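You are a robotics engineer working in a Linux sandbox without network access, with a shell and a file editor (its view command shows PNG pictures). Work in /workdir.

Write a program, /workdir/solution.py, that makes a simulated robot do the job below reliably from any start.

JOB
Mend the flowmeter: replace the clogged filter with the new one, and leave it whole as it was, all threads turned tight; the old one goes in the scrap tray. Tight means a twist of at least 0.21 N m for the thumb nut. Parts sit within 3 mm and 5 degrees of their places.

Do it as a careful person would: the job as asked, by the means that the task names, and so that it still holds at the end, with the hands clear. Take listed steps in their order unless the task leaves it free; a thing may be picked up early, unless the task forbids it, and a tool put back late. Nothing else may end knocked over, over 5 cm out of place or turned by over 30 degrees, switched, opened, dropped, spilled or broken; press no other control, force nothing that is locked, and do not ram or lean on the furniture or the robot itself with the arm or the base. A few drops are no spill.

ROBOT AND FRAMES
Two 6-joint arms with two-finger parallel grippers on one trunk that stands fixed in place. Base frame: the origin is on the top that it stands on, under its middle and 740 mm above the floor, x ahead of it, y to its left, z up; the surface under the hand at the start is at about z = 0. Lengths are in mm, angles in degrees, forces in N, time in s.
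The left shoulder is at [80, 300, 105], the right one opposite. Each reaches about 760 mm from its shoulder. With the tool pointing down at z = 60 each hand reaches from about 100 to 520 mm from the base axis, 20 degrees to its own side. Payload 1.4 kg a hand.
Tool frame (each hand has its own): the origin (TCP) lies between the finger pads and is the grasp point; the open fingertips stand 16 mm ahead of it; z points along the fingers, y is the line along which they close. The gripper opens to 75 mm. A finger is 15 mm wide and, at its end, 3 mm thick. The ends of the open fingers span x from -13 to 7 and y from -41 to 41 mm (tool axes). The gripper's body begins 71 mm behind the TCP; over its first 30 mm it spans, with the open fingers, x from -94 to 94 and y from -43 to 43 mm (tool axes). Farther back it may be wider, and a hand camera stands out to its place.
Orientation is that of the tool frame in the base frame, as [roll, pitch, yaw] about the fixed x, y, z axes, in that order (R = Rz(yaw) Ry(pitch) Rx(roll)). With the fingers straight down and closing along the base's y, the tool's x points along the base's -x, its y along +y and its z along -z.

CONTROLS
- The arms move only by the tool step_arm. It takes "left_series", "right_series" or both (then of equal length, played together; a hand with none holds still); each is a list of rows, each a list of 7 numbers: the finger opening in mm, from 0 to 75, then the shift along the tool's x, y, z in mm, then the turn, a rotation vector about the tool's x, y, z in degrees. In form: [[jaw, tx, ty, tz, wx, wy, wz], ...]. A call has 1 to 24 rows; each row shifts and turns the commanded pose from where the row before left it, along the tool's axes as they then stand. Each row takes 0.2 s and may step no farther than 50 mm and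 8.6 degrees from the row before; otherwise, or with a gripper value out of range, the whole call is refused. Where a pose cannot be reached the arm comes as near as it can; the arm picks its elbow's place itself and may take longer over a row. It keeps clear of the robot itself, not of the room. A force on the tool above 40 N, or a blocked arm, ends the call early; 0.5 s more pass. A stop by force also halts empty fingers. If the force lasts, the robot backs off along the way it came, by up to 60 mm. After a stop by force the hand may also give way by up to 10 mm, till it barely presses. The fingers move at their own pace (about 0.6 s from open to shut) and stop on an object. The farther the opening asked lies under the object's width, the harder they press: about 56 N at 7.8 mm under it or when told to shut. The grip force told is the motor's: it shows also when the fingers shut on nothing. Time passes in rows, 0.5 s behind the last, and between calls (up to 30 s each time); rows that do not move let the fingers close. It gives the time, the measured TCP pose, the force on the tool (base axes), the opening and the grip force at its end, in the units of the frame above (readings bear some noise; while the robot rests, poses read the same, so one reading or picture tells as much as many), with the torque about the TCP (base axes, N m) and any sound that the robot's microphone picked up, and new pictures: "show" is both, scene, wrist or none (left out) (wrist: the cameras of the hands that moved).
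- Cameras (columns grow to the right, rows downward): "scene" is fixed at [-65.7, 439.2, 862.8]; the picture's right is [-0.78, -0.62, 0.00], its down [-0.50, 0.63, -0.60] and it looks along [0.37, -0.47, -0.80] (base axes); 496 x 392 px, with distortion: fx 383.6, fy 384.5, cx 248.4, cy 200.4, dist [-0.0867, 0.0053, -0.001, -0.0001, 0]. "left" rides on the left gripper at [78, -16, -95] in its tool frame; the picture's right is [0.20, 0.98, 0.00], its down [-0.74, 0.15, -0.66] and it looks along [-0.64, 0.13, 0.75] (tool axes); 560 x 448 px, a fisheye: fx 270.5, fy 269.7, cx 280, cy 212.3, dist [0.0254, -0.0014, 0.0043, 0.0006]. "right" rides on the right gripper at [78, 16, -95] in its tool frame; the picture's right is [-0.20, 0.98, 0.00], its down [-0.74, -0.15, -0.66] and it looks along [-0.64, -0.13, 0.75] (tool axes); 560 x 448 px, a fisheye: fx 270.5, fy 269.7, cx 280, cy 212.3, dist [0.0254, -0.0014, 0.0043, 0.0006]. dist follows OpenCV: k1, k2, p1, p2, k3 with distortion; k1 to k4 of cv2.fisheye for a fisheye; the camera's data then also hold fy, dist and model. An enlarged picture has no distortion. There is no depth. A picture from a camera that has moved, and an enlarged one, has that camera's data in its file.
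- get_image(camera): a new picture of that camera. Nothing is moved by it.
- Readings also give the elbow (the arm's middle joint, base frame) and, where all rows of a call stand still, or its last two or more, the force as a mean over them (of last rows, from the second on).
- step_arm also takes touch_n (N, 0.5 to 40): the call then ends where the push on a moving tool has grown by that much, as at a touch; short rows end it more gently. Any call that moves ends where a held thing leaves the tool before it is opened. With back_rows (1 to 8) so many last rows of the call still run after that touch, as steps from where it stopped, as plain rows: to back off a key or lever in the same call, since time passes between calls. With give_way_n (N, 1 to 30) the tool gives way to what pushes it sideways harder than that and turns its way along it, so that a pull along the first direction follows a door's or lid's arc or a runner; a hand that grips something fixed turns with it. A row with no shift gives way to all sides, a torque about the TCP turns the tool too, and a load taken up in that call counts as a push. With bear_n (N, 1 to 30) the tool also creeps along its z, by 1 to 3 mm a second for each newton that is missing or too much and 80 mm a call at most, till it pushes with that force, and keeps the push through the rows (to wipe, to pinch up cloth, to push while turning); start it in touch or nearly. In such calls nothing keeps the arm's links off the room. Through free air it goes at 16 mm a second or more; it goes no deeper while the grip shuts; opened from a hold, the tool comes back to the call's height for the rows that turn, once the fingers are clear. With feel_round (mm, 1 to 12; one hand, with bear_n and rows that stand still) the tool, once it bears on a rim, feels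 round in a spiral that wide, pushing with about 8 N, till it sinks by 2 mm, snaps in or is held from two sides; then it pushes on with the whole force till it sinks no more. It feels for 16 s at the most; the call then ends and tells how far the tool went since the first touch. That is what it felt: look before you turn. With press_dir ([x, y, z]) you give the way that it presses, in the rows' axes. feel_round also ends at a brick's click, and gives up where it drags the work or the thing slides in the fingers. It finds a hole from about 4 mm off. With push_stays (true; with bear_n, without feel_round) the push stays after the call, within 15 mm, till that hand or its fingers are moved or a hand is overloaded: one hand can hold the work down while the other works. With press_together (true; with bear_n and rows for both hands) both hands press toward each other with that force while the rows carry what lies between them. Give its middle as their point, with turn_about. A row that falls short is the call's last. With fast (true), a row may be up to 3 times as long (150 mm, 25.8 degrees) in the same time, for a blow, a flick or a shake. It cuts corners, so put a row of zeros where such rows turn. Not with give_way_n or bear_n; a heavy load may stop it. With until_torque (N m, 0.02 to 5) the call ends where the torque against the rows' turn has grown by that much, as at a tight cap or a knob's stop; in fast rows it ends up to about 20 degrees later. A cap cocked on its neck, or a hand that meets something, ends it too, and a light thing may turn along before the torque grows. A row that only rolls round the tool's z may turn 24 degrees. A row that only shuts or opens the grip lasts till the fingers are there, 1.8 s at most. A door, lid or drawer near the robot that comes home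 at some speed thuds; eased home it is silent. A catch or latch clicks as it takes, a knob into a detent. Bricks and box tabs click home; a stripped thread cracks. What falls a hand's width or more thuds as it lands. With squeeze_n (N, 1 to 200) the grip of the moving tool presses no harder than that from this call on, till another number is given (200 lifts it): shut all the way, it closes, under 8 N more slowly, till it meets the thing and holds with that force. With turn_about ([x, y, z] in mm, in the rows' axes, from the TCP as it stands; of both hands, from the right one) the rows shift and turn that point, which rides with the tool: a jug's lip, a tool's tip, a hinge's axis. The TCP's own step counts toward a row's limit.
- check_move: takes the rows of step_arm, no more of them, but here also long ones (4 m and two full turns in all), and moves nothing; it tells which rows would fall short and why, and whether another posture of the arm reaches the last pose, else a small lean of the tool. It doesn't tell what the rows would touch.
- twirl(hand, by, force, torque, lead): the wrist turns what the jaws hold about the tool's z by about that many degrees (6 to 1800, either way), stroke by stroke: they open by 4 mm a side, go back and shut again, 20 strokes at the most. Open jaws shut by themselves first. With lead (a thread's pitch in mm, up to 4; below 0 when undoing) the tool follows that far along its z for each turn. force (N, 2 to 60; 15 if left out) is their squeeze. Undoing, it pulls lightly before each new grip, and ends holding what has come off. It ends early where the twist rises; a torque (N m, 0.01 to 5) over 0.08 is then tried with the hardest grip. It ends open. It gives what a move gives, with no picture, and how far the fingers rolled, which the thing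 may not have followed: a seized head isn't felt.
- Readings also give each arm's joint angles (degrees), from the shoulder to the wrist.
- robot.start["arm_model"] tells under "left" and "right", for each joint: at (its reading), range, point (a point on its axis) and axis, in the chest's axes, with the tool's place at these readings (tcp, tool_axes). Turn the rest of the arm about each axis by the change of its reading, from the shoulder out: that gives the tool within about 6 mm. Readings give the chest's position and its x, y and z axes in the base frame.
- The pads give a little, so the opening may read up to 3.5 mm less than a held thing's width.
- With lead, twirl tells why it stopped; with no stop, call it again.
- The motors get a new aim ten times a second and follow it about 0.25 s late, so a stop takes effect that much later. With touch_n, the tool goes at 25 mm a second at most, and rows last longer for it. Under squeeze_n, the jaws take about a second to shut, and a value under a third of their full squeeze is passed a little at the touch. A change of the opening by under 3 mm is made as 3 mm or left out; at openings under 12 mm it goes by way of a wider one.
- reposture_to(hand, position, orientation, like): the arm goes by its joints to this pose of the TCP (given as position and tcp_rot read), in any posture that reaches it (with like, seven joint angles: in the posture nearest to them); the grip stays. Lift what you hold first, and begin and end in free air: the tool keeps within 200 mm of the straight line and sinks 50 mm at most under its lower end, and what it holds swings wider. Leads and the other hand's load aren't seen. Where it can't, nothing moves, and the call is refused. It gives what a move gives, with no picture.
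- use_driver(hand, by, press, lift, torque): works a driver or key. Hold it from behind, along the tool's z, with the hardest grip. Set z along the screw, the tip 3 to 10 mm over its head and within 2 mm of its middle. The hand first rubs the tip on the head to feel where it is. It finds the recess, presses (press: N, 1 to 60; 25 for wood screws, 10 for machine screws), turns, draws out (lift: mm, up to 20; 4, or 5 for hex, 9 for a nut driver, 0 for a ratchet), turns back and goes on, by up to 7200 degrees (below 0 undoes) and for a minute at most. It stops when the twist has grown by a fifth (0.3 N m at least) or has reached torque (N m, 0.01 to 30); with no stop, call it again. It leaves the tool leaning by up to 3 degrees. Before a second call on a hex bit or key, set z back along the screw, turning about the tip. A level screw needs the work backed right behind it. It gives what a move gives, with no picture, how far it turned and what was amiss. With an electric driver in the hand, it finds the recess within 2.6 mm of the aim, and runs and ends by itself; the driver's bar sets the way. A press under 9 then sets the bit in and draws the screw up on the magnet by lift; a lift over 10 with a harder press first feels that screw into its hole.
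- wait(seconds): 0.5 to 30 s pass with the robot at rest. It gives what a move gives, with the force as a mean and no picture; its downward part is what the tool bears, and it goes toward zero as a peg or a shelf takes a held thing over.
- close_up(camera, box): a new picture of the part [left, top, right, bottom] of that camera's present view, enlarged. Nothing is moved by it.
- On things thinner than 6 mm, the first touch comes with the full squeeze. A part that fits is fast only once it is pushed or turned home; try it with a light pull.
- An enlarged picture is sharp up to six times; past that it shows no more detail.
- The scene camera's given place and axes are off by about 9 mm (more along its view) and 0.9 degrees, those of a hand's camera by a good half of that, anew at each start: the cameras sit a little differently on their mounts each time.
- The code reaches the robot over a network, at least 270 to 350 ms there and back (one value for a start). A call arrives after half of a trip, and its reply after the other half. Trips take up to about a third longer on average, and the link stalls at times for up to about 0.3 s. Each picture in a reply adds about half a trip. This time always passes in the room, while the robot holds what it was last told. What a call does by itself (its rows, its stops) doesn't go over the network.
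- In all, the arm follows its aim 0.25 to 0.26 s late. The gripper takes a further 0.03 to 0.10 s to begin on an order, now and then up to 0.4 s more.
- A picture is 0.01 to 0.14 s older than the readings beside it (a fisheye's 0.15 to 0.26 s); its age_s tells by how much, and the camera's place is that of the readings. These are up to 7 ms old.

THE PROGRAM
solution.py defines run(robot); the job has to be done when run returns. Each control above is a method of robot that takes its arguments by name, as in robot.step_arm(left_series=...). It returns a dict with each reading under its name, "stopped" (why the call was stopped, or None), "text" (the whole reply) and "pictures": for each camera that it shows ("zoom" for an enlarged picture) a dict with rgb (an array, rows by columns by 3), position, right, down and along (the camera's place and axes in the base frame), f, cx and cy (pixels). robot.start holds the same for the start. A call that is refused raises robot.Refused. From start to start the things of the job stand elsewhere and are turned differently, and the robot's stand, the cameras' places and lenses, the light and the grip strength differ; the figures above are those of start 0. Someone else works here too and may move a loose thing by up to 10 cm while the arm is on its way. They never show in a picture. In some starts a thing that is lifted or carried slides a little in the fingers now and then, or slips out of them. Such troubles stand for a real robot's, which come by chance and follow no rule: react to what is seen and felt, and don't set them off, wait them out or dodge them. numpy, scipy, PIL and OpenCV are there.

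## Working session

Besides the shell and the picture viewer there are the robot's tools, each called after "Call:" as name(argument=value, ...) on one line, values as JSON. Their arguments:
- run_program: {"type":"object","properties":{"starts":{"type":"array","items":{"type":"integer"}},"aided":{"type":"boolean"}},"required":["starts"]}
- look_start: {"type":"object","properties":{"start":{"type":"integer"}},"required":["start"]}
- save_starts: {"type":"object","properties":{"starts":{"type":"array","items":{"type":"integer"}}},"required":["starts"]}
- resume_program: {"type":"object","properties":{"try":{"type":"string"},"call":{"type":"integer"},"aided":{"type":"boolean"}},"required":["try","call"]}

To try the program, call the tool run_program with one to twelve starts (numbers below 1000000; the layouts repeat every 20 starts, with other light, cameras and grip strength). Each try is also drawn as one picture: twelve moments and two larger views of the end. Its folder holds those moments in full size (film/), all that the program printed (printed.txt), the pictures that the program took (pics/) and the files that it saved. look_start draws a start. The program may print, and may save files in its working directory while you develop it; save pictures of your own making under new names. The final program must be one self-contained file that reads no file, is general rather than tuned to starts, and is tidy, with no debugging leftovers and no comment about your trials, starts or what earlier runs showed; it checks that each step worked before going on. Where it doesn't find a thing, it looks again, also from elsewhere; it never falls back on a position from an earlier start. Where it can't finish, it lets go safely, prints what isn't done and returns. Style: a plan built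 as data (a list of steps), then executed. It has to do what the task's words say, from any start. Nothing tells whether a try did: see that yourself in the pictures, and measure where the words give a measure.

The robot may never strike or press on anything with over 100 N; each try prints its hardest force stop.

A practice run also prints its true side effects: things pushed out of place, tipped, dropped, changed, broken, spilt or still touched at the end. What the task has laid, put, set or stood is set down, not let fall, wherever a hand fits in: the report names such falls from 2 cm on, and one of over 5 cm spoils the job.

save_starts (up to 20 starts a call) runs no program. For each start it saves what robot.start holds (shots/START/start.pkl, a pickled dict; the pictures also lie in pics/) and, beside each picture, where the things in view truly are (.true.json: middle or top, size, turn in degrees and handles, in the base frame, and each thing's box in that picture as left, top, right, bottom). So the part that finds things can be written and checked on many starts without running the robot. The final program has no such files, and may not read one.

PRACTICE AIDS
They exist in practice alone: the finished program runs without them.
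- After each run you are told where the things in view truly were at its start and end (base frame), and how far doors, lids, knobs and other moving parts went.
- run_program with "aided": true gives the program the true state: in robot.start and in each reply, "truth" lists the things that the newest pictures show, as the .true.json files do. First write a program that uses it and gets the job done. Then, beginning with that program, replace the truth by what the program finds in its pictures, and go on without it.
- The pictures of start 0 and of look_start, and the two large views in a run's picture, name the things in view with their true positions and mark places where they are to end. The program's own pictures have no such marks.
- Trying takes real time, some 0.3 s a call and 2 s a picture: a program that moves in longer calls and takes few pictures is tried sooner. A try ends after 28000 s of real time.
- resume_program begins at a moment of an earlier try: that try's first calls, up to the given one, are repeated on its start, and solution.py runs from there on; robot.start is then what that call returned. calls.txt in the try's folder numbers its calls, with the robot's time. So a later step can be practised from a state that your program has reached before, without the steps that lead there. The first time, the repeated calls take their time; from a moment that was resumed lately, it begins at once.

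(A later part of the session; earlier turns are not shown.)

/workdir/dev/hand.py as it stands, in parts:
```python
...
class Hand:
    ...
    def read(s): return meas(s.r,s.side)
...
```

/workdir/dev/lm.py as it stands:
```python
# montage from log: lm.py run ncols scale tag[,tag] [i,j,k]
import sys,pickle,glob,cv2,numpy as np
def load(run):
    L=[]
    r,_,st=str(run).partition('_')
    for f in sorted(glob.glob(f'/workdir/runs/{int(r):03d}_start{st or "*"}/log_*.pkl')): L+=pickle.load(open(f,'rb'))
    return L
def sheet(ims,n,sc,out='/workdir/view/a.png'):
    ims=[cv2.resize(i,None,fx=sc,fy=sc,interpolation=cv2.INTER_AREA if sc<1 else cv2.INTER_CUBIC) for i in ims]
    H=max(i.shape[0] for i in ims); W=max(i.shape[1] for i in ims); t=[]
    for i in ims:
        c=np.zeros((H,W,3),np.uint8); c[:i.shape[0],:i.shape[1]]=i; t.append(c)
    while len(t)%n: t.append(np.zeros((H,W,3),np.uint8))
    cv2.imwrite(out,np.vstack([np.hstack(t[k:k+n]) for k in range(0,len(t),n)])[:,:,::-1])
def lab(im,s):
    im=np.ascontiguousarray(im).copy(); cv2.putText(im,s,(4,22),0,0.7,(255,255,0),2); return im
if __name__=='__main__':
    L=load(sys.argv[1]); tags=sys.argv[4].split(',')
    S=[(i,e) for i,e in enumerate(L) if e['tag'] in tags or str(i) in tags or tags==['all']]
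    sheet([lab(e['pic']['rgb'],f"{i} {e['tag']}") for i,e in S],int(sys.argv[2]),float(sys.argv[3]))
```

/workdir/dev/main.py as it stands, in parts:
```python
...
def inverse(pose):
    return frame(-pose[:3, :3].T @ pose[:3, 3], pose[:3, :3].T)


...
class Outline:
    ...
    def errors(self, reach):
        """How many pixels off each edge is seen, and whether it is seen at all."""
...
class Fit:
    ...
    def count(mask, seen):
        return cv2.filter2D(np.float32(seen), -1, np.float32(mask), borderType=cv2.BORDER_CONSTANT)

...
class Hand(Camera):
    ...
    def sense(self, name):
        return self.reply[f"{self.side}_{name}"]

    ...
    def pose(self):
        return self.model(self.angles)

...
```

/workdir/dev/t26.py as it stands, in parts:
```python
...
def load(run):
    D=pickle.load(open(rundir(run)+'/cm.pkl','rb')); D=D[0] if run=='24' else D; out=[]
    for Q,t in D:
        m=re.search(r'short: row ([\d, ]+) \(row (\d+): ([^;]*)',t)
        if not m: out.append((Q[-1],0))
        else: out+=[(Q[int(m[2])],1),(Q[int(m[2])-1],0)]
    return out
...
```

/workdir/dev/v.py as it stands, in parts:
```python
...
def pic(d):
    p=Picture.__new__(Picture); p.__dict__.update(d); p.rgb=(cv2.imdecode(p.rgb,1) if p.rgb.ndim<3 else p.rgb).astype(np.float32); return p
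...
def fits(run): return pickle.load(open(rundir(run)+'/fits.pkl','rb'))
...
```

```bash
cd /workdir; awk '/1213.2/{f=1} f' runs/025_start26/trace.txt | cut -c1-220 | grep -v "move tz" | head -70
```

```text
1213.2   grip (40,) 40.0 0.0
1220.4   travel right [-48.3 -29.9  84.9] off [-1.4 -0.1  3.3] lag [-0.  -0.   0.5 -0.4 -0.  -0.2]
1220.4   look_at_meter True #207 share 0.83 n 211 [-0.1 -1.6  1.1  0.  -0.4  0.2]
1220.4   sight thumb nut 2 right True #208 share 0.90 n 150 [-48.5 -29.5  51.6] 46.5 err[-0.5  0.5 -4.5] yaw 233.0 tilt 180
1225.4   ease_down [-48.5 -29.5  58.1] off [-0.5  0.2 -1.4]
1227.1   grip (0, 45) 25.2 41.1
1228.6   slide [-48.5 -29.5  69.1] off [ 0.6  0.6 -0.7] F [-0.4, -1.7, -0.8]
1229.7   slide [-48.5 -29.5  71.1] off [ 0.5 -0.1 -2.4] F [-0.9, -0.6, -1.1]
1229.7  put
1229.7   check_hold True #209 share 0.97 n 117 [-48.2 -30.1  62.7] lean 0.3 yaw 46.3 hold [ 1.4  0.4 22. ] err[-0.2  0.9 -4.4] yaw 233.0 tilt 180
1239.5   travel right [-179.6  -70.3   23. ] off [1.6 2.2 2.6] lag [ 0.1  0.   0.   0.1  0.1 -0.1]
1239.5   check_hold True #210 share 0.94 n 114 [-178.1  -67.9   19.8] lean 0.8 yaw -49.4 hold [ 1.5  0.4 21.8] err[-0.2  3.2 -4.3] yaw 137.0 tilt 179
1245.4   ease_down [-179.5  -70.2    9.8] off [-0.1 -0.6  0.2]
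1246.9   slide [-179.5  -70.2    2.8] off [0.7 0.9 2.1] F [1.1, 2.7, -0.1]
1247.9   slide [-179.5  -70.2   -0.1] off [1.7 1.  3.2] F [0.3, 2.1, -0.6]
1248.9   slide [-179.5  -70.2    2.1] off [-0.   0.7  0.9] F [1.4, 3.7, 0.1]
1248.9   let_go thumb nut 2
1250.2    grip (40,) 40.2 0.1
1251.4  lies_at thumb nut 2
1251.4   sight thumb nut 2 right True #211 share 0.82 n 146 [-178.5  -70.6   -3.4] -49.6 err[ 1.5  2.4 -3.5] yaw 137.0 tilt 180
1251.4  take thumb nut 2
1251.4   use
1264.8    travel right [-196.6 -599.9  169.8] off [ 0.6  0.4 -0.4] lag [ 0.2 -0.3 -0.2  0.2 -0.   0.2]
1264.8   best left [ 15.  -67.2 -33. ]
1266.4   grip (40,) 40.0 0.0
1274.3   travel left [-178.5  -70.6   29.4] off [0.2 1.  4.3] lag [-0.  -0.   0.6 -0.5  0.   0. ]
1274.3   sight thumb nut 2 left True #212 share 0.88 n 155 [-179.7  -73.    -5.1] -49.6 err[ 0.3 -0.  -5.2] yaw 137.0 tilt 180
1281.8   ease_down [-179.7  -73.     1.4] off [-1.   0.8  0.2]
1283.2   grip (0, 45) 25.2 40.4
1284.7   slide [-179.7  -73.    12.4] off [ 0.5 -0.2 -6. ] F [-0.3, -1.8, -2.2]
1285.8   slide [-179.7  -73.    14.4] off [-0.8 -0.3 -7.1] F [0.8, 0.0, -1.0]
1285.8  put
1285.8   check_hold True #213 share 0.71 n 72 [-180.2  -74.4    0.6] lean 0.4 yaw -49.7 hold [ 2.1 -0.1 22.8] err[-0.2  0.6 -4.5] yaw 135.0 tilt 180
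1291.5   travel left [-34.9  59.6 108.3] off [-0.8  0.5  1.3] lag [-0.1 -0.2 -0.3  0.1 -0.3 -0.1]
1291.5   look_at_meter True #214 share 0.89 n 245 [-0.5 -0.3 -0.  -0.   0.   0. ]
1291.5   check_hold True #215 share 0.73 n 73 [-34.4  59.  103. ] lean 0.6 yaw -15.1 hold [ 2.2 -0.1 22.8] err[-0.5  1.  -5.1] yaw 170.0 tilt 179
1296.0   ease_down [-34.8  59.6  95.2] off [0.3 0.4 0. ]
1297.5   slide [-34.8  59.6  88.2] off [-0.4  1.9 -0.5] F [0.1, -0.8, -0.1]
1299.0   slide [-34.8  59.6  80.7] off [-0.1  1.8  0.7] F [0.5, 0.5, 0.8]
1300.4   slide [-34.8  59.6  74.5] off [-0.2  1.4  1. ] F [0.4, -1.0, -1.5]
1301.7   slide [-34.8  59.6  70.4] off [0.3 0.9 1.5] F [0.4, 0.2, -0.2]
1302.9   slide [-34.8  59.6  66.9] off [-0.3  0.2  4.7] F [-1.8, 2.1, 3.7]
1304.0   slide [-34.8  59.6  70.6] off [-0.1  0.7  1.4] F [-0.6, 0.5, 0.5]
1304.0   let_go thumb nut 2
1305.2    grip (40,) 40.0 0.1
1306.4  lies_at thumb nut 2
1306.4   look_at_meter True #216 share 0.77 n 219 [-0.2  0.9  0.2 -0.1  0.  -0. ]
1306.4   sight thumb nut 2 left True #217 share 0.78 n 105 [-34.   59.2  57.3] -15.4 err[ 0.   0.2 -4.8] yaw 169.0 tilt 180
1306.4   locate thumb nut 2
1306.4    use
1306.4    best left [0]
1311.1    travel left [-34.   59.2 103.1] off [ 0.3 -0.3  5.9] lag [-0.1  0.3 -0.3  0.1  0.4 -0.1]
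1311.1    look_at_meter True #218 share 0.84 n 231 [-0.1 -0.9 -0.   0.1 -0.  -0. ]
1311.1    sight thumb nut 2 left True #219 share 0.91 n 154 [-32.4  59.3  58. ] -15.4 err[ 1.6  0.3 -4.1] yaw 169.0 tilt 180
1311.1  recover
1315.0   synchronise [-0.1  0.6 -0.9  0.6 -0.1 -0.4]
1316.3   grip (75,) 75.0 0.0
1316.3  locate thumb nut 2
1316.3   use
1316.3   best left [0]
1318.0   travel left [-32.4  59.3 103.8] off [-1.  -2.   2.1] lag [-0.   0.5 -0.4  0.2 -0.3 -0.2]
1318.0   look_at_meter True #220 share 0.78 n 211 [ 0.1  0.1  0.2 -0.  -0.  -0. ]
1318.0   sight thumb nut 2 left True #221 share 0.89 n 109 [-33.5  58.7  56.4] -15.4 err[ 0.5 -0.3 -5.7] yaw 169.0 tilt 180
1318.0  take_stance thumb nut 2
1318.0   use
1318.0   best left [  25.   27. -133.]
1321.7   grip (38,) 38.0 0.1
1326.9   travel left [-34.   58.9  94.9] off [ 0.4 -0.  -0.7] lag [ 0.1  0.2 -0.2  0.1 -0.1 -0. ]
1326.9   look_at_meter True #222 share 0.83 n 213 [-0.1 -0.2  0.1  0.   0.1 -0. ]
1333.3   ease_down [-34.   58.9  62.9] off [ 0.  -0.1  1.3]
```

```bash
cd /workdir; cat > dev/holds.py <<'E'
import sys,glob,re
for run in sys.argv[1:]:
  for d in sorted(glob.glob(f'/workdir/runs/{int(run):03d}_start*')):
    out=''
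    for l in open(d+'/trace.txt'):
        if m:=re.search(r'  take (\w+ \w+)',l): out+=' |'+m[1].split()[-1][:3]
        elif m:=re.search(r'check_hold (\w+).*lean ([\d.]+).*hold \[([^\]]*)\]',l):
            v=[float(x) for x in m[3].split()]; out+=' %.0f'%v[2]+('/%.0f'%float(m[2]) if float(m[2])>3 else '')+('?' if m[1]=='False' else '')
        elif 'EXC move Lost' in l: out+=' LOST'
    print(d[-11:],out)
E
python3 dev/holds.py 21 23 25
```

```text
/021_start1  |nut 25 25 |nut 22 22 |nut 22 22 |noz 64 64 |str 30 30 |fil 26/10 27 |fil 26 26 |str 28 29 |noz 63 63 63 63 61/9 59/3 58/7 58? 58/8? 55 55 |noz 64 63 62/3 62 63 63 61/4 61 60 |noz 64 64 65 64 64 64 62/4 60 61/4 |noz 63 63 63 65 65 65 65 65 63
021_start18  |nut 22 22 |nut 22 22 |nut 21 21 |noz 64 64 |str 30 30 |fil 26/6 26 |fil 27 27 |str 30 30 |noz 65 65 |nut 23 22 |nut 22 21 |nut 21 21
/021_start5  |nut 22 22 |nut 22 22 |nut 22 22 |noz 64 64 |str 30 30 |fil 26/10 26 |fil 26 26 |str 27 27 |noz 64 64 |nut 22 22
/021_start7  |nut 22 22? |nut 21 21 |nut 22 22 |noz 62 62 |str 29 29 |fil 26/4 26 |fil |fil |fil
023_start20  |nut 23 23 |nut 22 23 |nut 23 23 |noz 62 62 |str 30 30 |fil 26/4 27 |fil 28 28 |str 28 29 |noz 52 52 |nut 22? 22 |nut 23 22 |nut 23 24
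023_start21  |nut 26 26 |nut 22 22 |nut 22 22 |noz 64 64 |str 29 29? 29? |fil 26/9 27 |fil 27 27 |str 28 28 |noz 64 64 |nut 22 22 |nut 23 23 |nut 21 21
023_start25  |nut 22 22 |nut 22 22 |nut 21 21 |noz 64 64 |str 29 29 |fil 32/4 33 |fil 27 27 |str 27 27 |noz 65 65 |nut 21 21 |nut 23 22 |nut 22 22
023_start27  |nut 26 25 |nut 23 23 |nut 24 23 |noz 63 63 |str 28 28 |fil 27 28 |fil |fil |fil |fil
023_start31  |nut 25 25 |nut 23 23 |nut 22 22 |noz 64 64 |str 28 28 |fil 26/10 26 |fil 27 27 |str 26 26 |noz 64 64 |nut 22 21 |nut 21 22 |nut 22 22
023_start32  |nut 22 22 |nut 22 22 |nut 21 21 |noz 64 64 |str 28 28 |fil 25/9 26 |fil 23 23 |str 28 28 |noz 64 64 |nut 22 22 |nut 23 22 |nut 23 23
023_start34 
023_start35  |nut 22 22 |nut 22 22 |nut 21 21 |noz 64 64 |str 28 28 |fil 27/9 27 |fil |fil |fil |fil
025_start22  |nut 23 23 |nut 22 22 |nut 22 22 |noz 64 64 |str 28 28 |fil 26/14 25 |fil 26 26 |str 29 29 |noz 64 64 |nut 22 23 22 |nut 22 21 |nut 22 22
025_start23  |nut 24 24 |nut 23 23 |nut 22 22 |noz 64 64 |str 29 29 |fil 27/14 27 |fil 27 27 |str 28 28 |noz 65 65 |nut 22 LOST |nut 23 23 |nut 22 22 |nut 23 22
025_start24  |nut 22 22 |nut 24 23 |nut 22 LOST |nut 18 18 |noz 66 66 |str 30 30 |fil 26/11 26 |fil 26 26 |str 28 28 |noz 63 63 |nut 22 22 |nut 22 22 |nut 22 22
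025_start26  |nut 25 25 |nut 23 23 |nut 22 22 |noz 65 65 |str 29 29 |fil 28/14 29 |fil 26 26 |str 28 28 |noz 64 64 |nut 21 21 |nut 22 LOST |nut |nut 22 22 |nut 23 23
025_start27  |nut 22 22 |nut 24 24 |nut 23 23 |noz 66 65 |str 28 28 |fil 25/3 26 |fil |fil |fil |fil
025_start28  |nut 23 22 |nut 22 22 |nut 22 22 |noz 64 64 |str 28 28 |fil 28/16 28 |fil 25 25 |str 28 28 |noz 64 64 |nut 23 23 |nut 23 22 |nut 23 23
025_start29  |nut 22 22? |nut 21 22 |nut 23 23 |noz 65 65 |str 27 27 |fil 26/6 27 |fil 30 30 30 30 30 |str |str |str 29 29 |noz |noz 64 64 |nut |nut 21? 21/7 21/4 21/6 21? |nut 24? 24/18 24/8? |nut
025_start30  |nut 23 23 |nut 23 23 |nut 23 23 |noz 65 65 |str 30 30 |fil 24/7 25 |fil 26 26 |str 29 29 |noz 64 64 |nut 22 22 |nut 22 22 |nut 21 21
025_start33  |nut 24 23 |nut 23 23 |nut 21 22 |noz 64 66 |str 28 29 |fil 29/4 30 |fil 29 29 |str 26 26 |noz 63 63 |nut 20 22 |nut 23 23 |nut 23 23
025_start34  |nut 25 25 |nut 22 22 |nut 22 22 |noz 65 65 |str 29 29 |fil 26/14 26 |fil 27 27 |str 30 30 |noz 64 64 |nut 21 21 |nut 22 22 |nut 23 23
025_start35  |nut 24 24 |nut 22 22 |nut 22 22 |noz 65 64 |str 28 29 |fil 27/9 27 |fil |fil |fil
025_start36  |nut 20 20 |nut 23 23 |nut 23 23 |noz 63 62 |str 29 44 |fil 27/12 28 |fil 26 26 30 |str 27 27 |noz 63 63 |nut 22 22 |nut 22 21 |nut 20 20
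```

```bash
cd /workdir; grep -A32 -m1 "take flow" runs/025_start36/trace.txt | cut -c1-200; grep -A24 -m1 "take flow" runs/023_start21/trace.txt | cut -c1-200 | tail -16;  grep -A12 "take inlet" runs/023_start20/trace.txt | cut -c1-200 | tail -13
```

```text
 626.4  take flow straightener
 626.4   use
 626.4   best left [ 15.  -32.5 -69.7]
 634.3   grip (60,) 59.7 0.1
 636.0   travel left [ -0.9   0.2 124.6] off [-0.  -0.2  1. ] lag [-0.4  0.4 -0.8  0.5  0.  -0.5]
 636.0   look_at_meter True #85 share 1.00 n 144 [-0.1 -0.2 -0.2  0.  -0.  -0. ]
 636.0   sight flow straightener left True #86 share 0.95 n 318 [-0.8  0.3 73.4] 0.0 err[ 0.2  0.3 -0.6] yaw 0.0 tilt 0
 641.0   ease_down [-0.8  0.3 87.4] off [-0.4  0.4  0.3]
 643.0   grip (0, 20) 47.1 16.4
 644.5   slide [-0.8  0.3 98.4] off [ 0.7 -0.4 -2.2] F [1.6, 0.3, -0.2]
 645.8   slide [ -0.8   0.3 104.8] off [ 0.2 -0.8 -1.9] F [2.3, -1.8, 0.7]
 645.8  put
 645.8   check_hold True #87 share 0.89 n 311 [-0.3 -0.5 89.4] lean 0.3 yaw -0.0 hold [ 4.7  0.1 29. ] err[-0.4 -1.6  0.4] yaw 0.0 tilt 0
 651.7   travel left [-180.1 -159.8   30.4] off [-1.3  0.8  1.3] lag [-0.4  0.4 -0.7  0.4 -0.1 -0.5]
 651.7   check_hold True #90 share 0.96 n 302 [-181.3 -159.6    3.4] lean 0.3 yaw -37.2 hold [ 8.2  0.2 43.5] err[-2.3 -1.5  1.4] yaw -37.0 tilt 0
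 656.1   ease_down [-180.1 -159.6   32.3] off [0.1 0.1 0.8]
 657.5   slide [-180.1 -159.6   25.3] off [ 0.2 -0.   3.8] F [-1.4, 1.5, 1.2]
 658.6   slide [-180.1 -159.6   24.1] off [-0.5 -0.2  4.9] F [0.6, -0.5, 4.0]
 659.6   slide [-180.1 -159.6   28. ] off [-0.   0.2  1.5] F [1.4, -2.9, 2.1]
 659.6   let_go flow straightener
 660.8    grip (60,) 60.0 0.1
 662.2  lies_at flow straightener
 662.2   sight flow straightener left True #91 share 0.96 n 338 [-180.8 -160.7    0.5] -37.3 err[-1.8 -0.7  0.5] yaw -37.0 tilt 0
 662.2  == MARK (10, 'put the clogged filter in the scrap tray') call 322 rt 748
 662.2  locate scrap tray
 662.2   use
 662.2   best left [0]
 667.6   travel left [   0.3 -308.7  121.3] off [-3.9  1.6  5. ] lag [-0.3  1.2 -2.8  1.4 -0.2 -0.3]
 667.6   sight scrap tray left True #92 share 0.77 n 170 [   0.4 -310.4    3.1] 92.5 err[ 0.4 -0.4  3.1] yaw 2.0 tilt 0
 667.6  locate clogged filter
 667.6   use
 667.6   best left [0]
 672.8   travel left [  0.    0.  107.2] off [ 7.6 -3.7  5.4] lag [-0.3  0.5 -1.4  0.9 -0.2 -0.4]
 676.7   slide [  0.3  -0.4 105.3] off [ 0.1 -1.  -1.2] F [-1.8, 1.4, -1.6]
 676.7  put
 676.7   check_hold True #100 share 0.97 n 313 [ 0.4 -1.4 90.4] lean 0.3 yaw -0.0 hold [ 5.3  0.1 29.2] err[ 0.4 -0.4 -0.6] yaw 0.0 tilt 0
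 683.5   travel left [-215.  -300.2   30.8] off [ 3.  -2.6  2.3] lag [ 0.3 -0.1  0.1 -0.   0.2  0.6]
 683.5   check_hold False #101 share 0.19 n 59 [-212.  -302.7   19.3] lean 0.3 yaw -66.1 hold [ 5.3  0.1 29.2] err[-2.   1.4 13.3] yaw -61.0 tilt 3
 692.3   ease_down [-215.  -300.2   17.8] off [ 1.4 -3.2  7.9]
 694.0   slide [-215.  -300.2   10.8] off [ 1.2 -3.2 14.2] F [-0.1, 4.1, 19.2]
 696.0   slide [-215.  -300.2   36.8] off [  1.4  -2.9 -10.3] F [0.0, -0.1, 4.8]
 696.0   check_hold False #102 share 0.20 n 62 [-213.5 -303.1   12.7] lean 0.6 yaw -66.1 hold [ 5.3  0.1 29.2] err[-2.6  2.  12.7] yaw -61.0 tilt 1
 703.4   ease_down [-215.  -300.2   17.8] off [ 0.7 -3.4  3. ]
 705.1   slide [-215.  -300.2   10.8] off [ 0.4 -3.9  1.4] F [-0.2, 4.3, 20.5]
 706.4   slide [-215.  -300.2    7.2] off [ 0.6 -4.   4.5] F [0.2, 2.3, 21.5]
 707.5   slide [-215.  -300.2   10.7] off [ 0.7 -4.   1.1] F [0.1, 2.8, 20.5]
 707.5   let_go flow straightener
 708.8    grip (60,) 60.0 0.0
 710.3  lies_at flow straightener
 887.9  take inlet nozzle
 887.9   best right [45.  67.2 29.8]
 890.2   grip (70,) 70.2 0.0
 892.3   travel right [ -0.3 232.   94.6] off [-0.8  0.8 -0.6] lag [-0.1  0.3 -0.3 -0.2 -0.2  0.1]
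 892.3   sight inlet nozzle right True #181 share 0.73 n 167 [  0.4 232.1   4.4] 37.9 err[-0.2  2.5  4.4] yaw 38.0 tilt 0
 896.6   ease_down [  0.4 232.1  54.4] off [-0.6 -0.1 -0.3]
 898.1   grip (0, 45) 57.6 45.6
 899.6   slide [  0.4 232.1  65.4] off [-2.4 -6.2 -8.5] F [-0.9, -1.4, -3.1]
 900.6   slide [  0.4 232.1  67.4] off [-2.8 -6.4 -9.1] F [-0.6, 1.0, -2.0]
 900.6  put
 900.6   check_hold True #182 share 0.80 n 183 [ -2.8 224.4   8.2] lean 1.6 yaw 37.8 hold [36.1 -0.2 51.7] err[1.  1.8 4.8] yaw 38.0 tilt 2
 908.0   travel right [ -0.5  -0.1 174.8] off [-3.5 -1.7 -0.3] lag [-0.1 -1.4  0.2 -2.3  0.3  0.1]
 908.0   look_at_meter True #183 share 1.00 n 41 [ 0.2  1.3  0.4 -0.2 -0.1  0.1]
```

```bash
cd /workdir; cat dev/v.py | head -70; python3 dev/v.py fits 25_start26 4 1 170,175,196,198,208,209,211,212,213,217,219,221
```

```text
# viewing helpers: python3 dev/v.py shots RUN ncols scale tags | fits RUN ncols scale i,j,k
import sys,pickle,glob; sys.path.insert(0,'/workdir/dev')
from main import *
from lm import sheet,lab
np.set_printoptions(precision=2,suppress=True,linewidth=200)
Block.shaded=False; Block.__getattr__=lambda s,n: s.faces[:,2]<0.9 if n=='walls' else object.__getattribute__(s,n)
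def rundir(run):
    r,_,st=str(run).partition('_'); return sorted(glob.glob(f'/workdir/runs/{int(r):03d}_start{st or "*"}'))[0]
def pic(d):
    p=Picture.__new__(Picture); p.__dict__.update(d); p.rgb=(cv2.imdecode(p.rgb,1) if p.rgb.ndim<3 else p.rgb).astype(np.float32); return p
def shots(run): return [{**e,'pic':pic(e['pic'])} for e in pickle.load(open(rundir(run)+'/shots.pkl','rb'))]
def fits(run): return pickle.load(open(rundir(run)+'/fits.pkl','rb'))
def P16(u): return tuple(int(round(x*16)) for x in u)
def overlay(p,solids,pose,others,im=None):
    im=np.ascontiguousarray(p.rgb.astype(np.uint8)) if im is None else im
    o=Outline(p,solids,pose,others)
    if len(o.points)>1:
        e,seen=o.errors(2.5); good=seen&(abs(e)<np.sqrt(max(p.focal[0]/270,1)))
        for u,s,g in zip(o.pixels,seen,good): cv2.circle(im,P16(u),20,(0,255,0) if g else (255,0,0) if s else (255,0,255),-1,cv2.LINE_AA,4)
    return im
def ring(p,view,r,z,at=(0,0),im=None,col=(255,0,0),n=48):
    im=np.ascontiguousarray(p.rgb.astype(np.uint8)) if im is None else im
    for u in p.project(apply(view,[[*(np.array(at)+polar(r,a)),z] for a in np.linspace(0,360,n,endpoint=False)])): cv2.circle(im,P16(u),12,col,-1,cv2.LINE_AA,4)
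    return im
if __name__=='__main__':
    what,run,n,sc,tags=sys.argv[1:6]; tags=tags.split(',')
    if what=='shots': sheet([lab(e['pic'].rgb.astype(np.uint8),f"{i} {e['tag']}") for i,e in enumerate(shots(run)) if e['tag'] in tags or str(i) in tags or tags==['all']],int(n),float(sc))
    else: sheet([lab(overlay(pic(e['pic']),e['solids'],e['fit'].pose,e['others']),"%d %s %.2f"%(i,e['who'],e['fit'].share)) for i,e in enumerate(fits(run)) if str(i) in tags or e['who'] in tags],int(n),float(sc))Traceback (most recent call last):
  File "/workdir/dev/v.py", line 28, in <module>
    else: sheet([lab(overlay(pic(e['pic']),e['solids'],e['fit'].pose,e['others']),"%d %s %.2f"%(i,e['who'],e['fit'].share)) for i,e in enumerate(fits(run)) if str(i) in tags or e['who'] in tags],int(n),float(sc))
                                                                                                                                                 ~~~~^^^^^
  File "/workdir/dev/v.py", line 12, in fits
    def fits(run): return pickle.load(open(rundir(run)+'/fits.pkl','rb'))
                                           ~~~~~~^^^^^
  File "/workdir/dev/v.py", line 8, in rundir
    r,_,st=str(run).partition('_'); return sorted(glob.glob(f'/workdir/runs/{int(r):03d}_start{st or "*"}'))[0]
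                                           ~~~~~~~~~~~~~~~~~~~~~~~~~~~~~~~~~~~~~~~~~~~~~~~~~~~~~~~~~~~~~~~~~^^^
IndexError: list index out of range
```

```bash
cd /workdir; python3 dev/v.py fits 25_26 4 0.7 170,175,196,198,208,209,211,212,213,217,219,221; cat dev/t14.py
```

```text
from v import *
ims=[]
for a in sys.argv[3:]:
    run,idx=a.split(':'); F=fits(run)
    for i in map(int,idx.split(',')):
        e=F[i]; ims.append(lab(overlay(pic(e['pic']),e['solids'],e['fit'].pose,e['others']),"%s #%d %.2f"%(run,i,e['fit'].share)))
sheet(ims,int(sys.argv[1]),float(sys.argv[2]))
```

View /workdir/view/a.png

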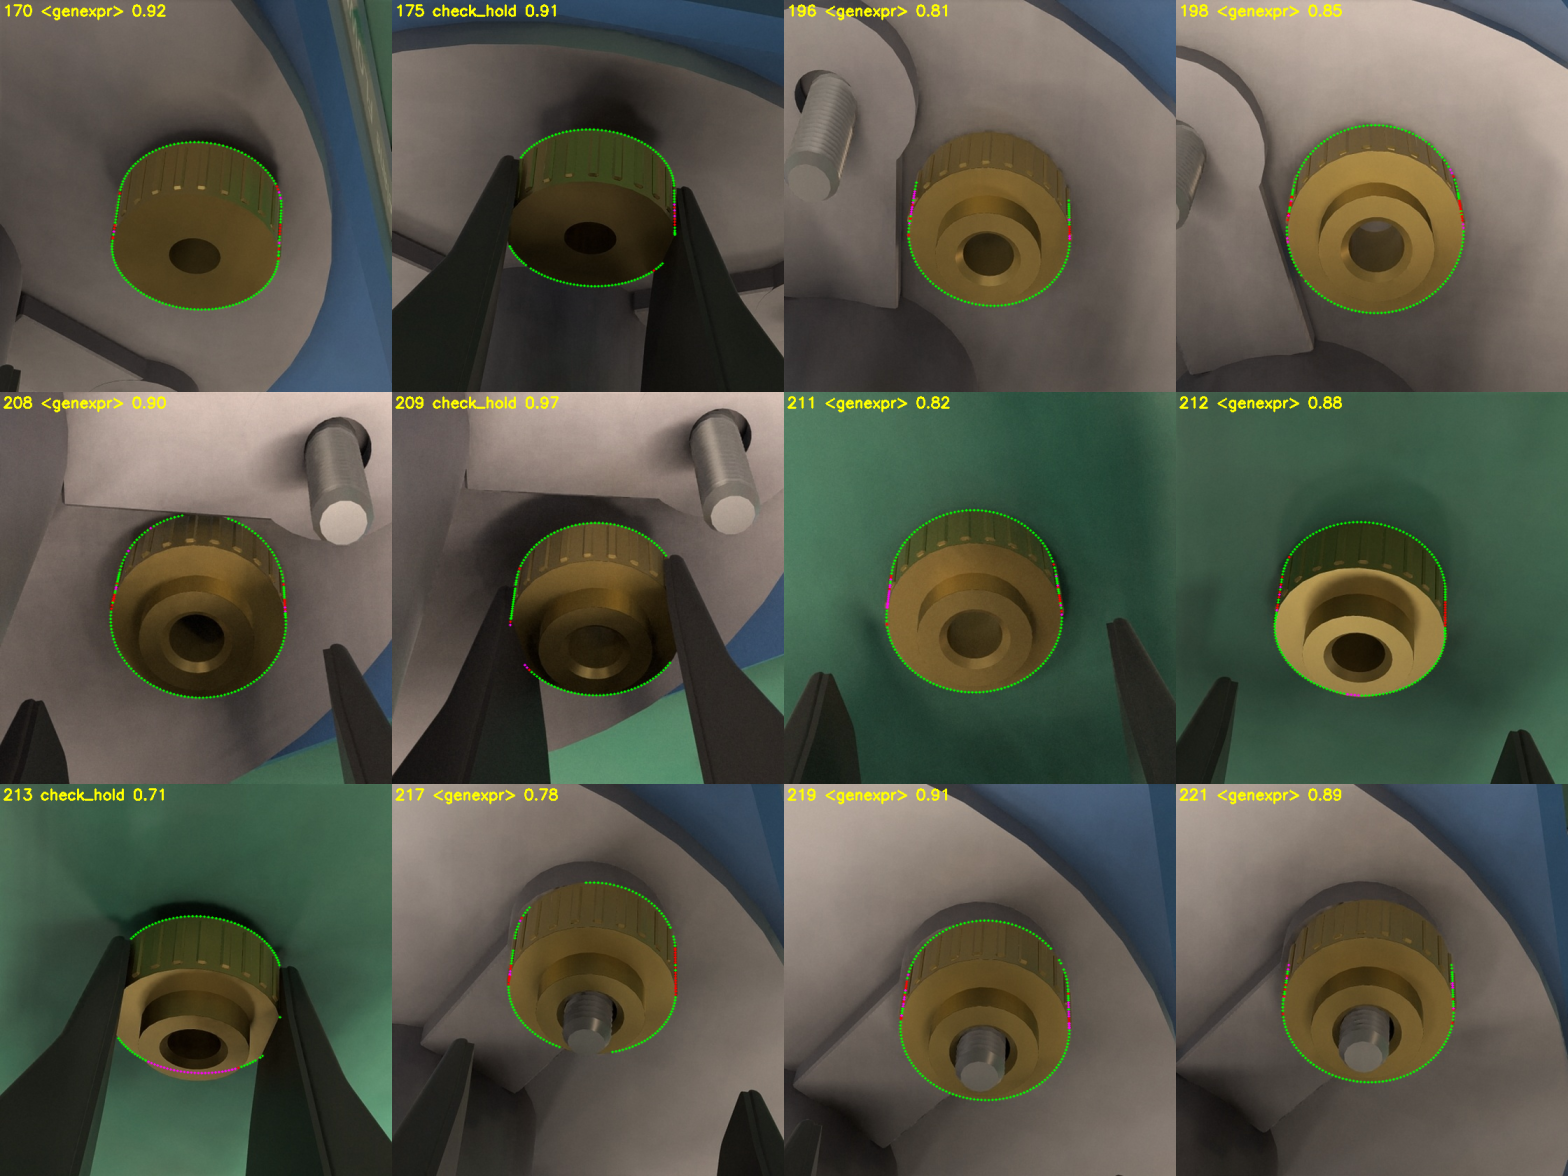

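```bash
cd /workdir; awk '/MARK \(12/{f=1} f' runs/025_start29/trace.txt | cut -c1-190 | grep -v -e "move tz" -e " use$" -e "   slide" -e synchro| awk '$1<1318' | grep -n -e False -e EXC -e best -e MARK -e check_hold -e "take " -e ease_down -e "grip (0"| head -75
```

```text
1:1022.7  == MARK (12, 'fit the flow straightener') call 526 rt 1184
3:1022.7   best right [0]
17:1025.8   best right [20]
20:1033.6  take flow straightener
21:1033.6   best right [30.  36.7 47.1]
24:1040.6   sight flow straightener right False #288 share 0.13 n 43
25:1040.6   EXC take Failed('the flow straightener is no longer where it was')
29:1045.1   best right [-20]
43:1049.5   best right [-40]
46:1057.6  take flow straightener
47:1057.6   best right [30.  36.8 47.1]
50:1062.3   sight flow straightener right False #298 share 0.15 n 51
51:1062.3   EXC take Failed('the flow straightener is no longer where it was')
55:1066.7   best right [-20]
69:1070.0   best right [-40]
72:1078.3  take flow straightener
73:1078.3   best right [30.  31.5 42.1]
77:1089.8   ease_down [ -3.6 204.6  11.7] off [ 0.4  0.6 -1.2]
78:1091.8   grip (0, 20) 46.4 16.1
80:1094.3   check_hold True #309 share 0.81 n 272 [ -5.6 205.7  13.7] lean 0.6 yaw -10.2 hold [10.5 -0.1 29.1] err[-0.7  1.5 -3.3] yaw -10.0 tilt 0
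83:1100.6   check_hold True #311 share 0.82 n 271 [-0.9  0.  95.6] lean 0.1 yaw -0.1 hold [10.5 -0.1 29.1] err[ 0.1 -1.  -0.4] yaw 0.0 tilt 1
84:1105.9   ease_down [ 0.9  0.8 97.9] off [-0.2  0.2  1.1]
90:1112.2  == MARK (13, 'fit the inlet nozzle') call 600 rt 1280
92:1112.2   best right [20]
106:1116.0   best right [20]
109:1124.7  take inlet nozzle
110:1124.7   best right [15.  76.7 47.2]
113:1130.1   sight inlet nozzle right False #323 share 0.04 n 7
114:1130.1   EXC take Failed('the inlet nozzle is no longer where it was')
118:1134.3   best right [40]
132:1137.9   best right [20]
134:1146.8   sight inlet nozzle right False #332 share 0.02 n 4
136:1146.8    sight inlet nozzle right False #341 share 0.26 n 18
137:1146.8    sight inlet nozzle right False #350 share 0.13 n 20
138:1146.8    sight inlet nozzle right False #359 share 0.15 n 19
139:1146.8   best right [-40]
141:1162.6   sight inlet nozzle right False #360 share 0.04 n 8
143:1162.6    sight inlet nozzle right False #369 share 0.22 n 28
144:1162.6    sight inlet nozzle right False #378 share 0.16 n 22
145:1162.6    sight inlet nozzle right False #387 share 0.20 n 25
146:1162.6   best right [-120]
148:1179.8   sight inlet nozzle right False #388 share 0.07 n 10
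150:1179.8    sight inlet nozzle right False #397 share 0.08 n 9
155:1193.2   best right [20]
158:1204.6  take inlet nozzle
159:1204.6   best right [15.  69.2 42.2]
163:1214.1   ease_down [-194.2  -83.2   49.4] off [0.7 0.3 0.6]
164:1215.5   grip (0, 45) 56.6 44.5
166:1218.0   check_hold True #418 share 0.83 n 192 [-196.7  -88.4    5. ] lean 1.0 yaw 28.8 hold [15.1  0.  64.1] err[ 1.4  0.4 -0.3] yaw 29.0 tilt 1
169:1224.4   check_hold True #420 share 0.82 n 168 [ -3.5   0.1 121.7] lean 0.4 yaw 0.4 hold [15.   0.1 64.3] err[ 0.7  0.4 -0.4] yaw 1.0 tilt 0
170:1229.9   ease_down [  0.6   0.5 162.1] off [-0.   0.6 -0.6]
176:1246.1  == MARK (14, 'screw thumb nut 1 on tight') call 691 rt 1426
178:1246.1   best right [-20]
183:1249.4   best right [-20]
187:1253.3  take thumb nut 1
188:1253.3   best right [10.  49.1 40.9]
191:1260.0   look_at_meter False #429 share 0.17 n 28 [0. 0. 0. 0. 0. 0.]
193:1268.6   ease_down [36.2 60.7 70.9] off [5.2 5.4 6.2]
194:1270.4   grip (0, 45) 0.0 38.7
195:1270.4   EXC take Failed('the fingers did not close on the thumb nut 1')
200:1275.4   best right [-20]
203:1278.7   sight thumb nut 1 right False #434 share 0.40 n 54
206:1278.7   best right [-20]
211:1284.6   best right [-20]
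215:1288.9  take thumb nut 1
216:1288.9   best right [10.  48.5 40.8]
220:1296.2   sight thumb nut 1 right False #441 share 0.00 n 0
221:1303.7   ease_down [35.8 55.2 63.1] off [-0.9 -0.7 -2.3]
222:1305.1   grip (0, 45) 26.2 42.5
224:1307.7   check_hold False #445 share 0.33 n 14 [40.2 60.3 68.3] lean 1.4 yaw 63.5 hold [ 1.5  0.  21.4] err[2.1 2.2 0.2] yaw -27.0 tilt 2
227:1311.7   check_hold True #449 share 0.85 n 109 [97.1 23.5 93.5] lean 7.3 yaw 56.2 hold [-0.3 -0.  20.9] err[1.3 1.8 1.3] yaw -34.0 tilt 8
229:1314.5   EXC move Failed('the right arm was stopped: out of reach')
230:1314.5   EXC slide Failed('the right arm was stopped: out of reach')
231:1314.5   EXC ease_down Failed('the right arm was stopped: out of reach')
232:1314.5   EXC put Failed('the right arm was stopped: out of reach')
```

```bash
cd /workdir; awk '$1>=1033 && $1<=1041 || $1>=1124 && $1<=1131 || $1>=1246 && $1<=1312' runs/025_start29/trace.txt | cut -c1-170 | grep -v -e " use$" ; python3 dev/v.py fits 25_29 4 0.6 287,288,298,323,332,429,434,441
```

```text
1033.6   travel right [ -5.3 205.6  64.1] off [ 3.2 -1.4  0.5] lag [-0.2 -1.   1.5 -0.7 -0.6 -0.3]
1033.6   sight flow straightener right True #287 share 0.88 n 288 [ -5.6 204.7  -0.8] -10.3 err[-0.6  0.7 -0.8] yaw -10.0 tilt 0
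1033.6  take flow straightener
1033.6   best right [30.  36.7 47.1]
1036.3   grip (60,) 60.0 0.1
1040.6   travel right [ -5.6 204.7  50.2] off [1.9 6.2 7.8] lag [-0.1 -1.1  2.8 -0.5 -0.4 -0.1]
1040.6   sight flow straightener right False #288 share 0.13 n 43
1040.6   EXC take Failed('the flow straightener is no longer where it was')
1040.6  recover
1124.7   travel right [-205.6   -9.9  138.5] off [2.4 1.2 0.3] lag [ 0.1  0.  -0.1  0.2 -0.1 -0.1]
1124.7   sight inlet nozzle right True #322 share 0.89 n 164 [-206.9   -8.4   -0. ] 29.5 err[-0.1  1.  -0. ] yaw 29.0 tilt 0
1124.7  take inlet nozzle
1124.7   best right [15.  76.7 47.2]
1128.0   grip (70,) 70.3 0.1
1130.1   travel right [-206.9   -8.4   91. ] off [-1.8 -0.6  2.2] lag [ 0.1  0.1 -0.  -0.1  0.2  0. ]
1130.1   sight inlet nozzle right False #323 share 0.04 n 7
1130.1   EXC take Failed('the inlet nozzle is no longer where it was')
1130.1  recover
1246.1  lies_at inlet nozzle
1246.1   look_at_meter True #421 share 1.00 n 102 [-0.  -0.5 -0.1  0.1  0.  -0. ]
1246.1   sight inlet nozzle right True #422 share 0.70 n 88 [ 0.3 -0.2 55.6] 0.0 err[-0.7  0.8 -0.4] yaw 0.0 tilt 0
1246.1  == MARK (14, 'screw thumb nut 1 on tight') call 691 rt 1426
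1246.1  locate thumb nut 1
1246.1   best right [-20]
1249.4   travel right [ 34.5  60.2 101.2] off [ 2.7 -2.4 -2.4] lag [ 0.3 -0.3  0.  -0.2  0.2  0.3]
1249.4   look_at_meter True #423 share 0.82 n 165 [ 0.4  0.7  0.4  0.1 -0.  -0. ]
1249.4   sight thumb nut 1 right True #424 share 0.84 n 147 [34.2 59.3 56.3] 63.6 err[0.2 0.3 0.2] yaw -72.0 tilt 0
1249.4  locate thumb nut 1
1249.4   best right [-20]
1253.3   travel right [ 34.2  59.3 102.1] off [-0.6 -0.1 -4.7] lag [ 0.3 -0.2 -0.3  0.2  0.4  0.3]
1253.3   look_at_meter True #425 share 0.78 n 159 [-0.3 -1.2 -0.1 -0.   0.1 -0. ]
1253.3   sight thumb nut 1 right True #426 share 0.84 n 146 [33.5 60.  56. ] 63.6 err[-0.5  1.  -0.1] yaw -72.0 tilt 0
1253.3  take thumb nut 1
1253.3   best right [10.  49.1 40.9]
1257.2   grip (40,) 39.9 0.0
1260.0   travel right [33.5 60.  88.8] off [2.1 3.4 6.4] lag [0.2 0.4 0.4 0.3 0.  0.2]
1260.0   look_at_meter False #429 share 0.17 n 28 [0. 0. 0. 0. 0. 0.]
1260.0   sight thumb nut 1 right True #430 share 0.61 n 54 [36.2 60.7 64.4] 63.6 err[2.2 1.7 8.3] yaw -72.0 tilt 0
1268.6   ease_down [36.2 60.7 70.9] off [5.2 5.4 6.2]
1270.4   grip (0, 45) 0.0 38.7
1270.4   EXC take Failed('the fingers did not close on the thumb nut 1')
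1270.4  recover
1271.6   grip (12.0,) 12.2 0.1
1274.0   synchronise [-0.1 -0.  -0.6  4.8 -0.   0.1]
1275.4   grip (75,) 74.9 0.1
1275.4  locate thumb nut 1
1275.4   best right [-20]
1278.7   travel right [ 36.2  60.7 110.2] off [-16.5 -20.4  -3.4] lag [ 0.   0.1 -0.2  3.9  0.2  0.1]
1278.7   look_at_meter True #433 share 0.88 n 183 [-3.7  0.5 -1.9 -0.1 -0.3  0.1]
1278.7   sight thumb nut 1 right False #434 share 0.40 n 54
1278.7   spot thumb nut 1
1278.7    sight thumb nut 1 right True #435 share 0.84 n 61 [32.6 55.5 57.2] 63.6 err[-1.4  0.5  1.1] yaw -27.0 tilt 0
1278.7   best right [-20]
1284.6   travel right [ 32.6  55.5 101.8] off [-2.5 -2.8 -5.6] lag [ 0.2 -0.2  0.1  0.4  0.2  0.2]
1284.6   look_at_meter True #436 share 0.82 n 198 [ 1.5 -1.   1.6  0.1  0.1 -0. ]
1284.6   sight thumb nut 1 right True #437 share 0.96 n 137 [35.3 56.1 57.5] 63.6 err[1.3 1.1 1.4] yaw -27.0 tilt 0
1284.6  locate thumb nut 1
1284.6   best right [-20]
1288.9   travel right [ 35.3  56.1 103.3] off [-0.9 -1.8 -5.1] lag [ 0.1 -0.3  0.1 -0.   0.   0.2]
1288.9   look_at_meter True #438 share 0.84 n 192 [ 0.7  0.5  0.7  0.   0.1 -0. ]
1288.9   sight thumb nut 1 right True #439 share 0.95 n 134 [35.8 55.2 56.6] 63.6 err[1.8 0.2 0.5] yaw -27.0 tilt 0
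1288.9  take thumb nut 1
1288.9   best right [10.  48.5 40.8]
1292.7   grip (40,) 39.9 0.0
1296.2   travel right [35.8 55.2 89.4] off [-2.  -0.8 -3. ] lag [-0.   0.5 -0.8  0.5 -0.1  0. ]
1296.2   look_at_meter True #440 share 0.68 n 141 [ 2.5  0.6 -0.2  0.1  0.1 -0. ]
1296.2   sight thumb nut 1 right False #441 share 0.00 n 0
1303.7   ease_down [35.8 55.2 63.1] off [-0.9 -0.7 -2.3]
1305.1   grip (0, 45) 26.2 42.5
1306.8   slide [35.8 55.2 74.1] off [ 4.4  4.6 -0.9] F [5.4, 5.5, 0.8]
1307.7   slide [35.8 55.2 76.1] off [ 3.5  4.  -2.5] F [-1.3, -1.0, -1.4]
1307.7  put
1307.7   check_hold False #445 share 0.33 n 14 [40.2 60.3 68.3] lean 1.4 yaw 63.5 hold [ 1.5  0.  21.4] err[2.1 2.2 0.2] yaw -27.0 tilt 2
1311.7   travel right [ 67.3  -0.6 106.8] off [27.6 22.4 -7.5] lag [-0.  -0.3  0.4  8.3  0.1  0.1]
1311.7   look_at_meter True #448 share 0.74 n 109 [ 2.7 -0.1  1.2 -0.1  0.2  0.1]
1311.7   check_hold True #449 share 0.85 n 109 [97.1 23.5 93.5] lean 7.3 yaw 56.2 hold [-0.3 -0.  20.9] err[1.3 1.8 1.3] yaw -34.0 tilt 8
```

View /workdir/view/a.png

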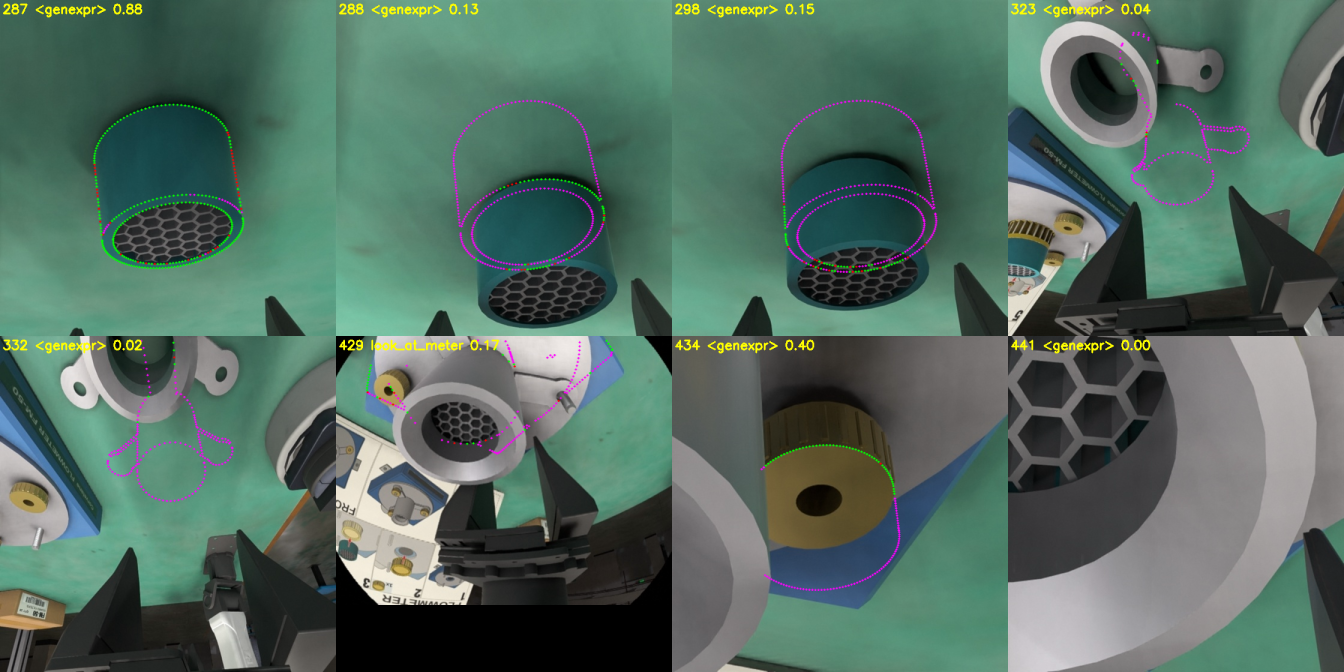

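```bash
cd /workdir; awk '$2>=1252 && $2<=1272' runs/025_start29/calls.txt;  awk '$2>=1033 && $2<=1042' runs/025_start29/calls.txt; python3 - <<'E'
import sys; sys.path.insert(0,'dev')
from v import *
F=fits('25_29')
job,*_=pickle.load(open('runs/025_start29/state_691.pkl','rb'))
h=job.hands[1]; print(np.degrees(h.errors[:6]),h.errors[6:9],np.degrees(h.errors[9:12]),h.errors[12:15],np.degrees(h.errors[15:]))
m0=inverse(h.lens.pose)
import json
for i in (287,288,298,308,425,426,427,429,430,433,436,440,441,448):
    p=pic(F[i]['pic']); print(i,F[i]['t'],F[i]['who'],p.pose[:3,3],p.pose[:3,2],F[i]['fit'].share)
print(open('runs/025_start29/trace.txt').read().count('\n'))
E
ls runs/025_start29/pics | tail -5
```

```text
695 1252.1 s step_arm
696 1253.3 s step_arm
697 1253.6 s get_image
698 1254.2 s close_up
699 1257.2 s step_arm
700 1258.2 s step_arm
701 1260.0 s step_arm
702 1260.3 s get_image
703 1261.3 s close_up
704 1262.9 s step_arm
705 1264.1 s step_arm
706 1265.6 s step_arm
707 1266.6 s step_arm
708 1267.6 s step_arm
709 1268.6 s step_arm
710 1270.4 s step_arm
711 1271.6 s step_arm
536 1033.6 s step_arm
537 1033.9 s close_up
538 1036.3 s step_arm
539 1037.5 s step_arm
540 1040.6 s step_arm
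541 1041.0 s close_up
[-0.21 -0.3   0.81  5.49  1.17  0.02] [-1.25 -0.2  -4.59] [-0.12 -0.07  0.14] [38.08 17.15 -8.45] [-0.85 -0.87 -0.    0.68 -0.11 -0.16]
287 1033.6 <genexpr> [310.8  94.  112.3] [ 0.27  0.96 -0.06] 0.8753799392097265
288 1040.6 <genexpr> [235.3 159.4 120.6] [ 0.83  0.5  -0.26] 0.1303030303030303
298 1062.3 <genexpr> [232.1 158.8 120.4] [ 0.83  0.49 -0.26] 0.14655172413793102
308 1083.1 <genexpr> [226.5 167.5 118.3] [ 0.88  0.42 -0.23] 0.9230769230769231
425 1253.3 look_at_meter [276.6  26.  173.6] [ 0.86  0.37 -0.35] 0.7832512315270936
426 1253.3 <genexpr> [276.6  26.  173.6] [ 0.86  0.37 -0.35] 0.8390804597701149
427 1260.0 look_at_meter [305.    4.8 182.4] [ 0.65  0.57 -0.51] 0.06432748538011696
429 1260.0 look_at_meter [305.    4.8 182.4] [ 0.65  0.57 -0.51] 0.175
430 1260.0 <genexpr> [305.7   5.5 183.7] [ 0.65  0.57 -0.5 ] 0.6067415730337079
433 1278.7 look_at_meter [267.5  14.6 192.2] [ 0.84  0.34 -0.43] 0.8840579710144928
436 1284.6 look_at_meter [270.6  20.7 170.1] [ 0.86  0.35 -0.37] 0.8181818181818182
440 1296.2 look_at_meter [305.   -1.1 180.4] [ 0.64  0.56 -0.53] 0.6844660194174758
441 1296.2 <genexpr> [305.   -1.1 180.4] [ 0.64  0.56 -0.53] 0.0
448 1311.7 look_at_meter [358.9 -28.  185.1] [ 0.74  0.5  -0.45] 0.7414965986394558
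843
878_zoom.png
881_right.json
881_right.png
882_zoom.json
882_zoom.png
```

```bash
cd /workdir; cat > solution.py <<'E'
import sys; sys.path.insert(0,'/workdir/dev')
from w import *
def run(robot):
    job,*_=pickle.load(open('/workdir/runs/025_start29/state_691.pkl','rb'))
    h=job.hands[1]; h.robot=robot; h.reply=robot.start
    print(robot.start['text'][:900]); print(h.angles, h.pose[:3,3])
    for k in range(3):
        r=robot.get_image(camera='right'); print(r['pictures']['right']['position'])
        h.reply=robot.wait(seconds=1); print(h.sense('joint angles'),h.angles,h.sense('wrist_force'))
    robot.get_image(camera='scene')
E
```

```text
(no output)
```

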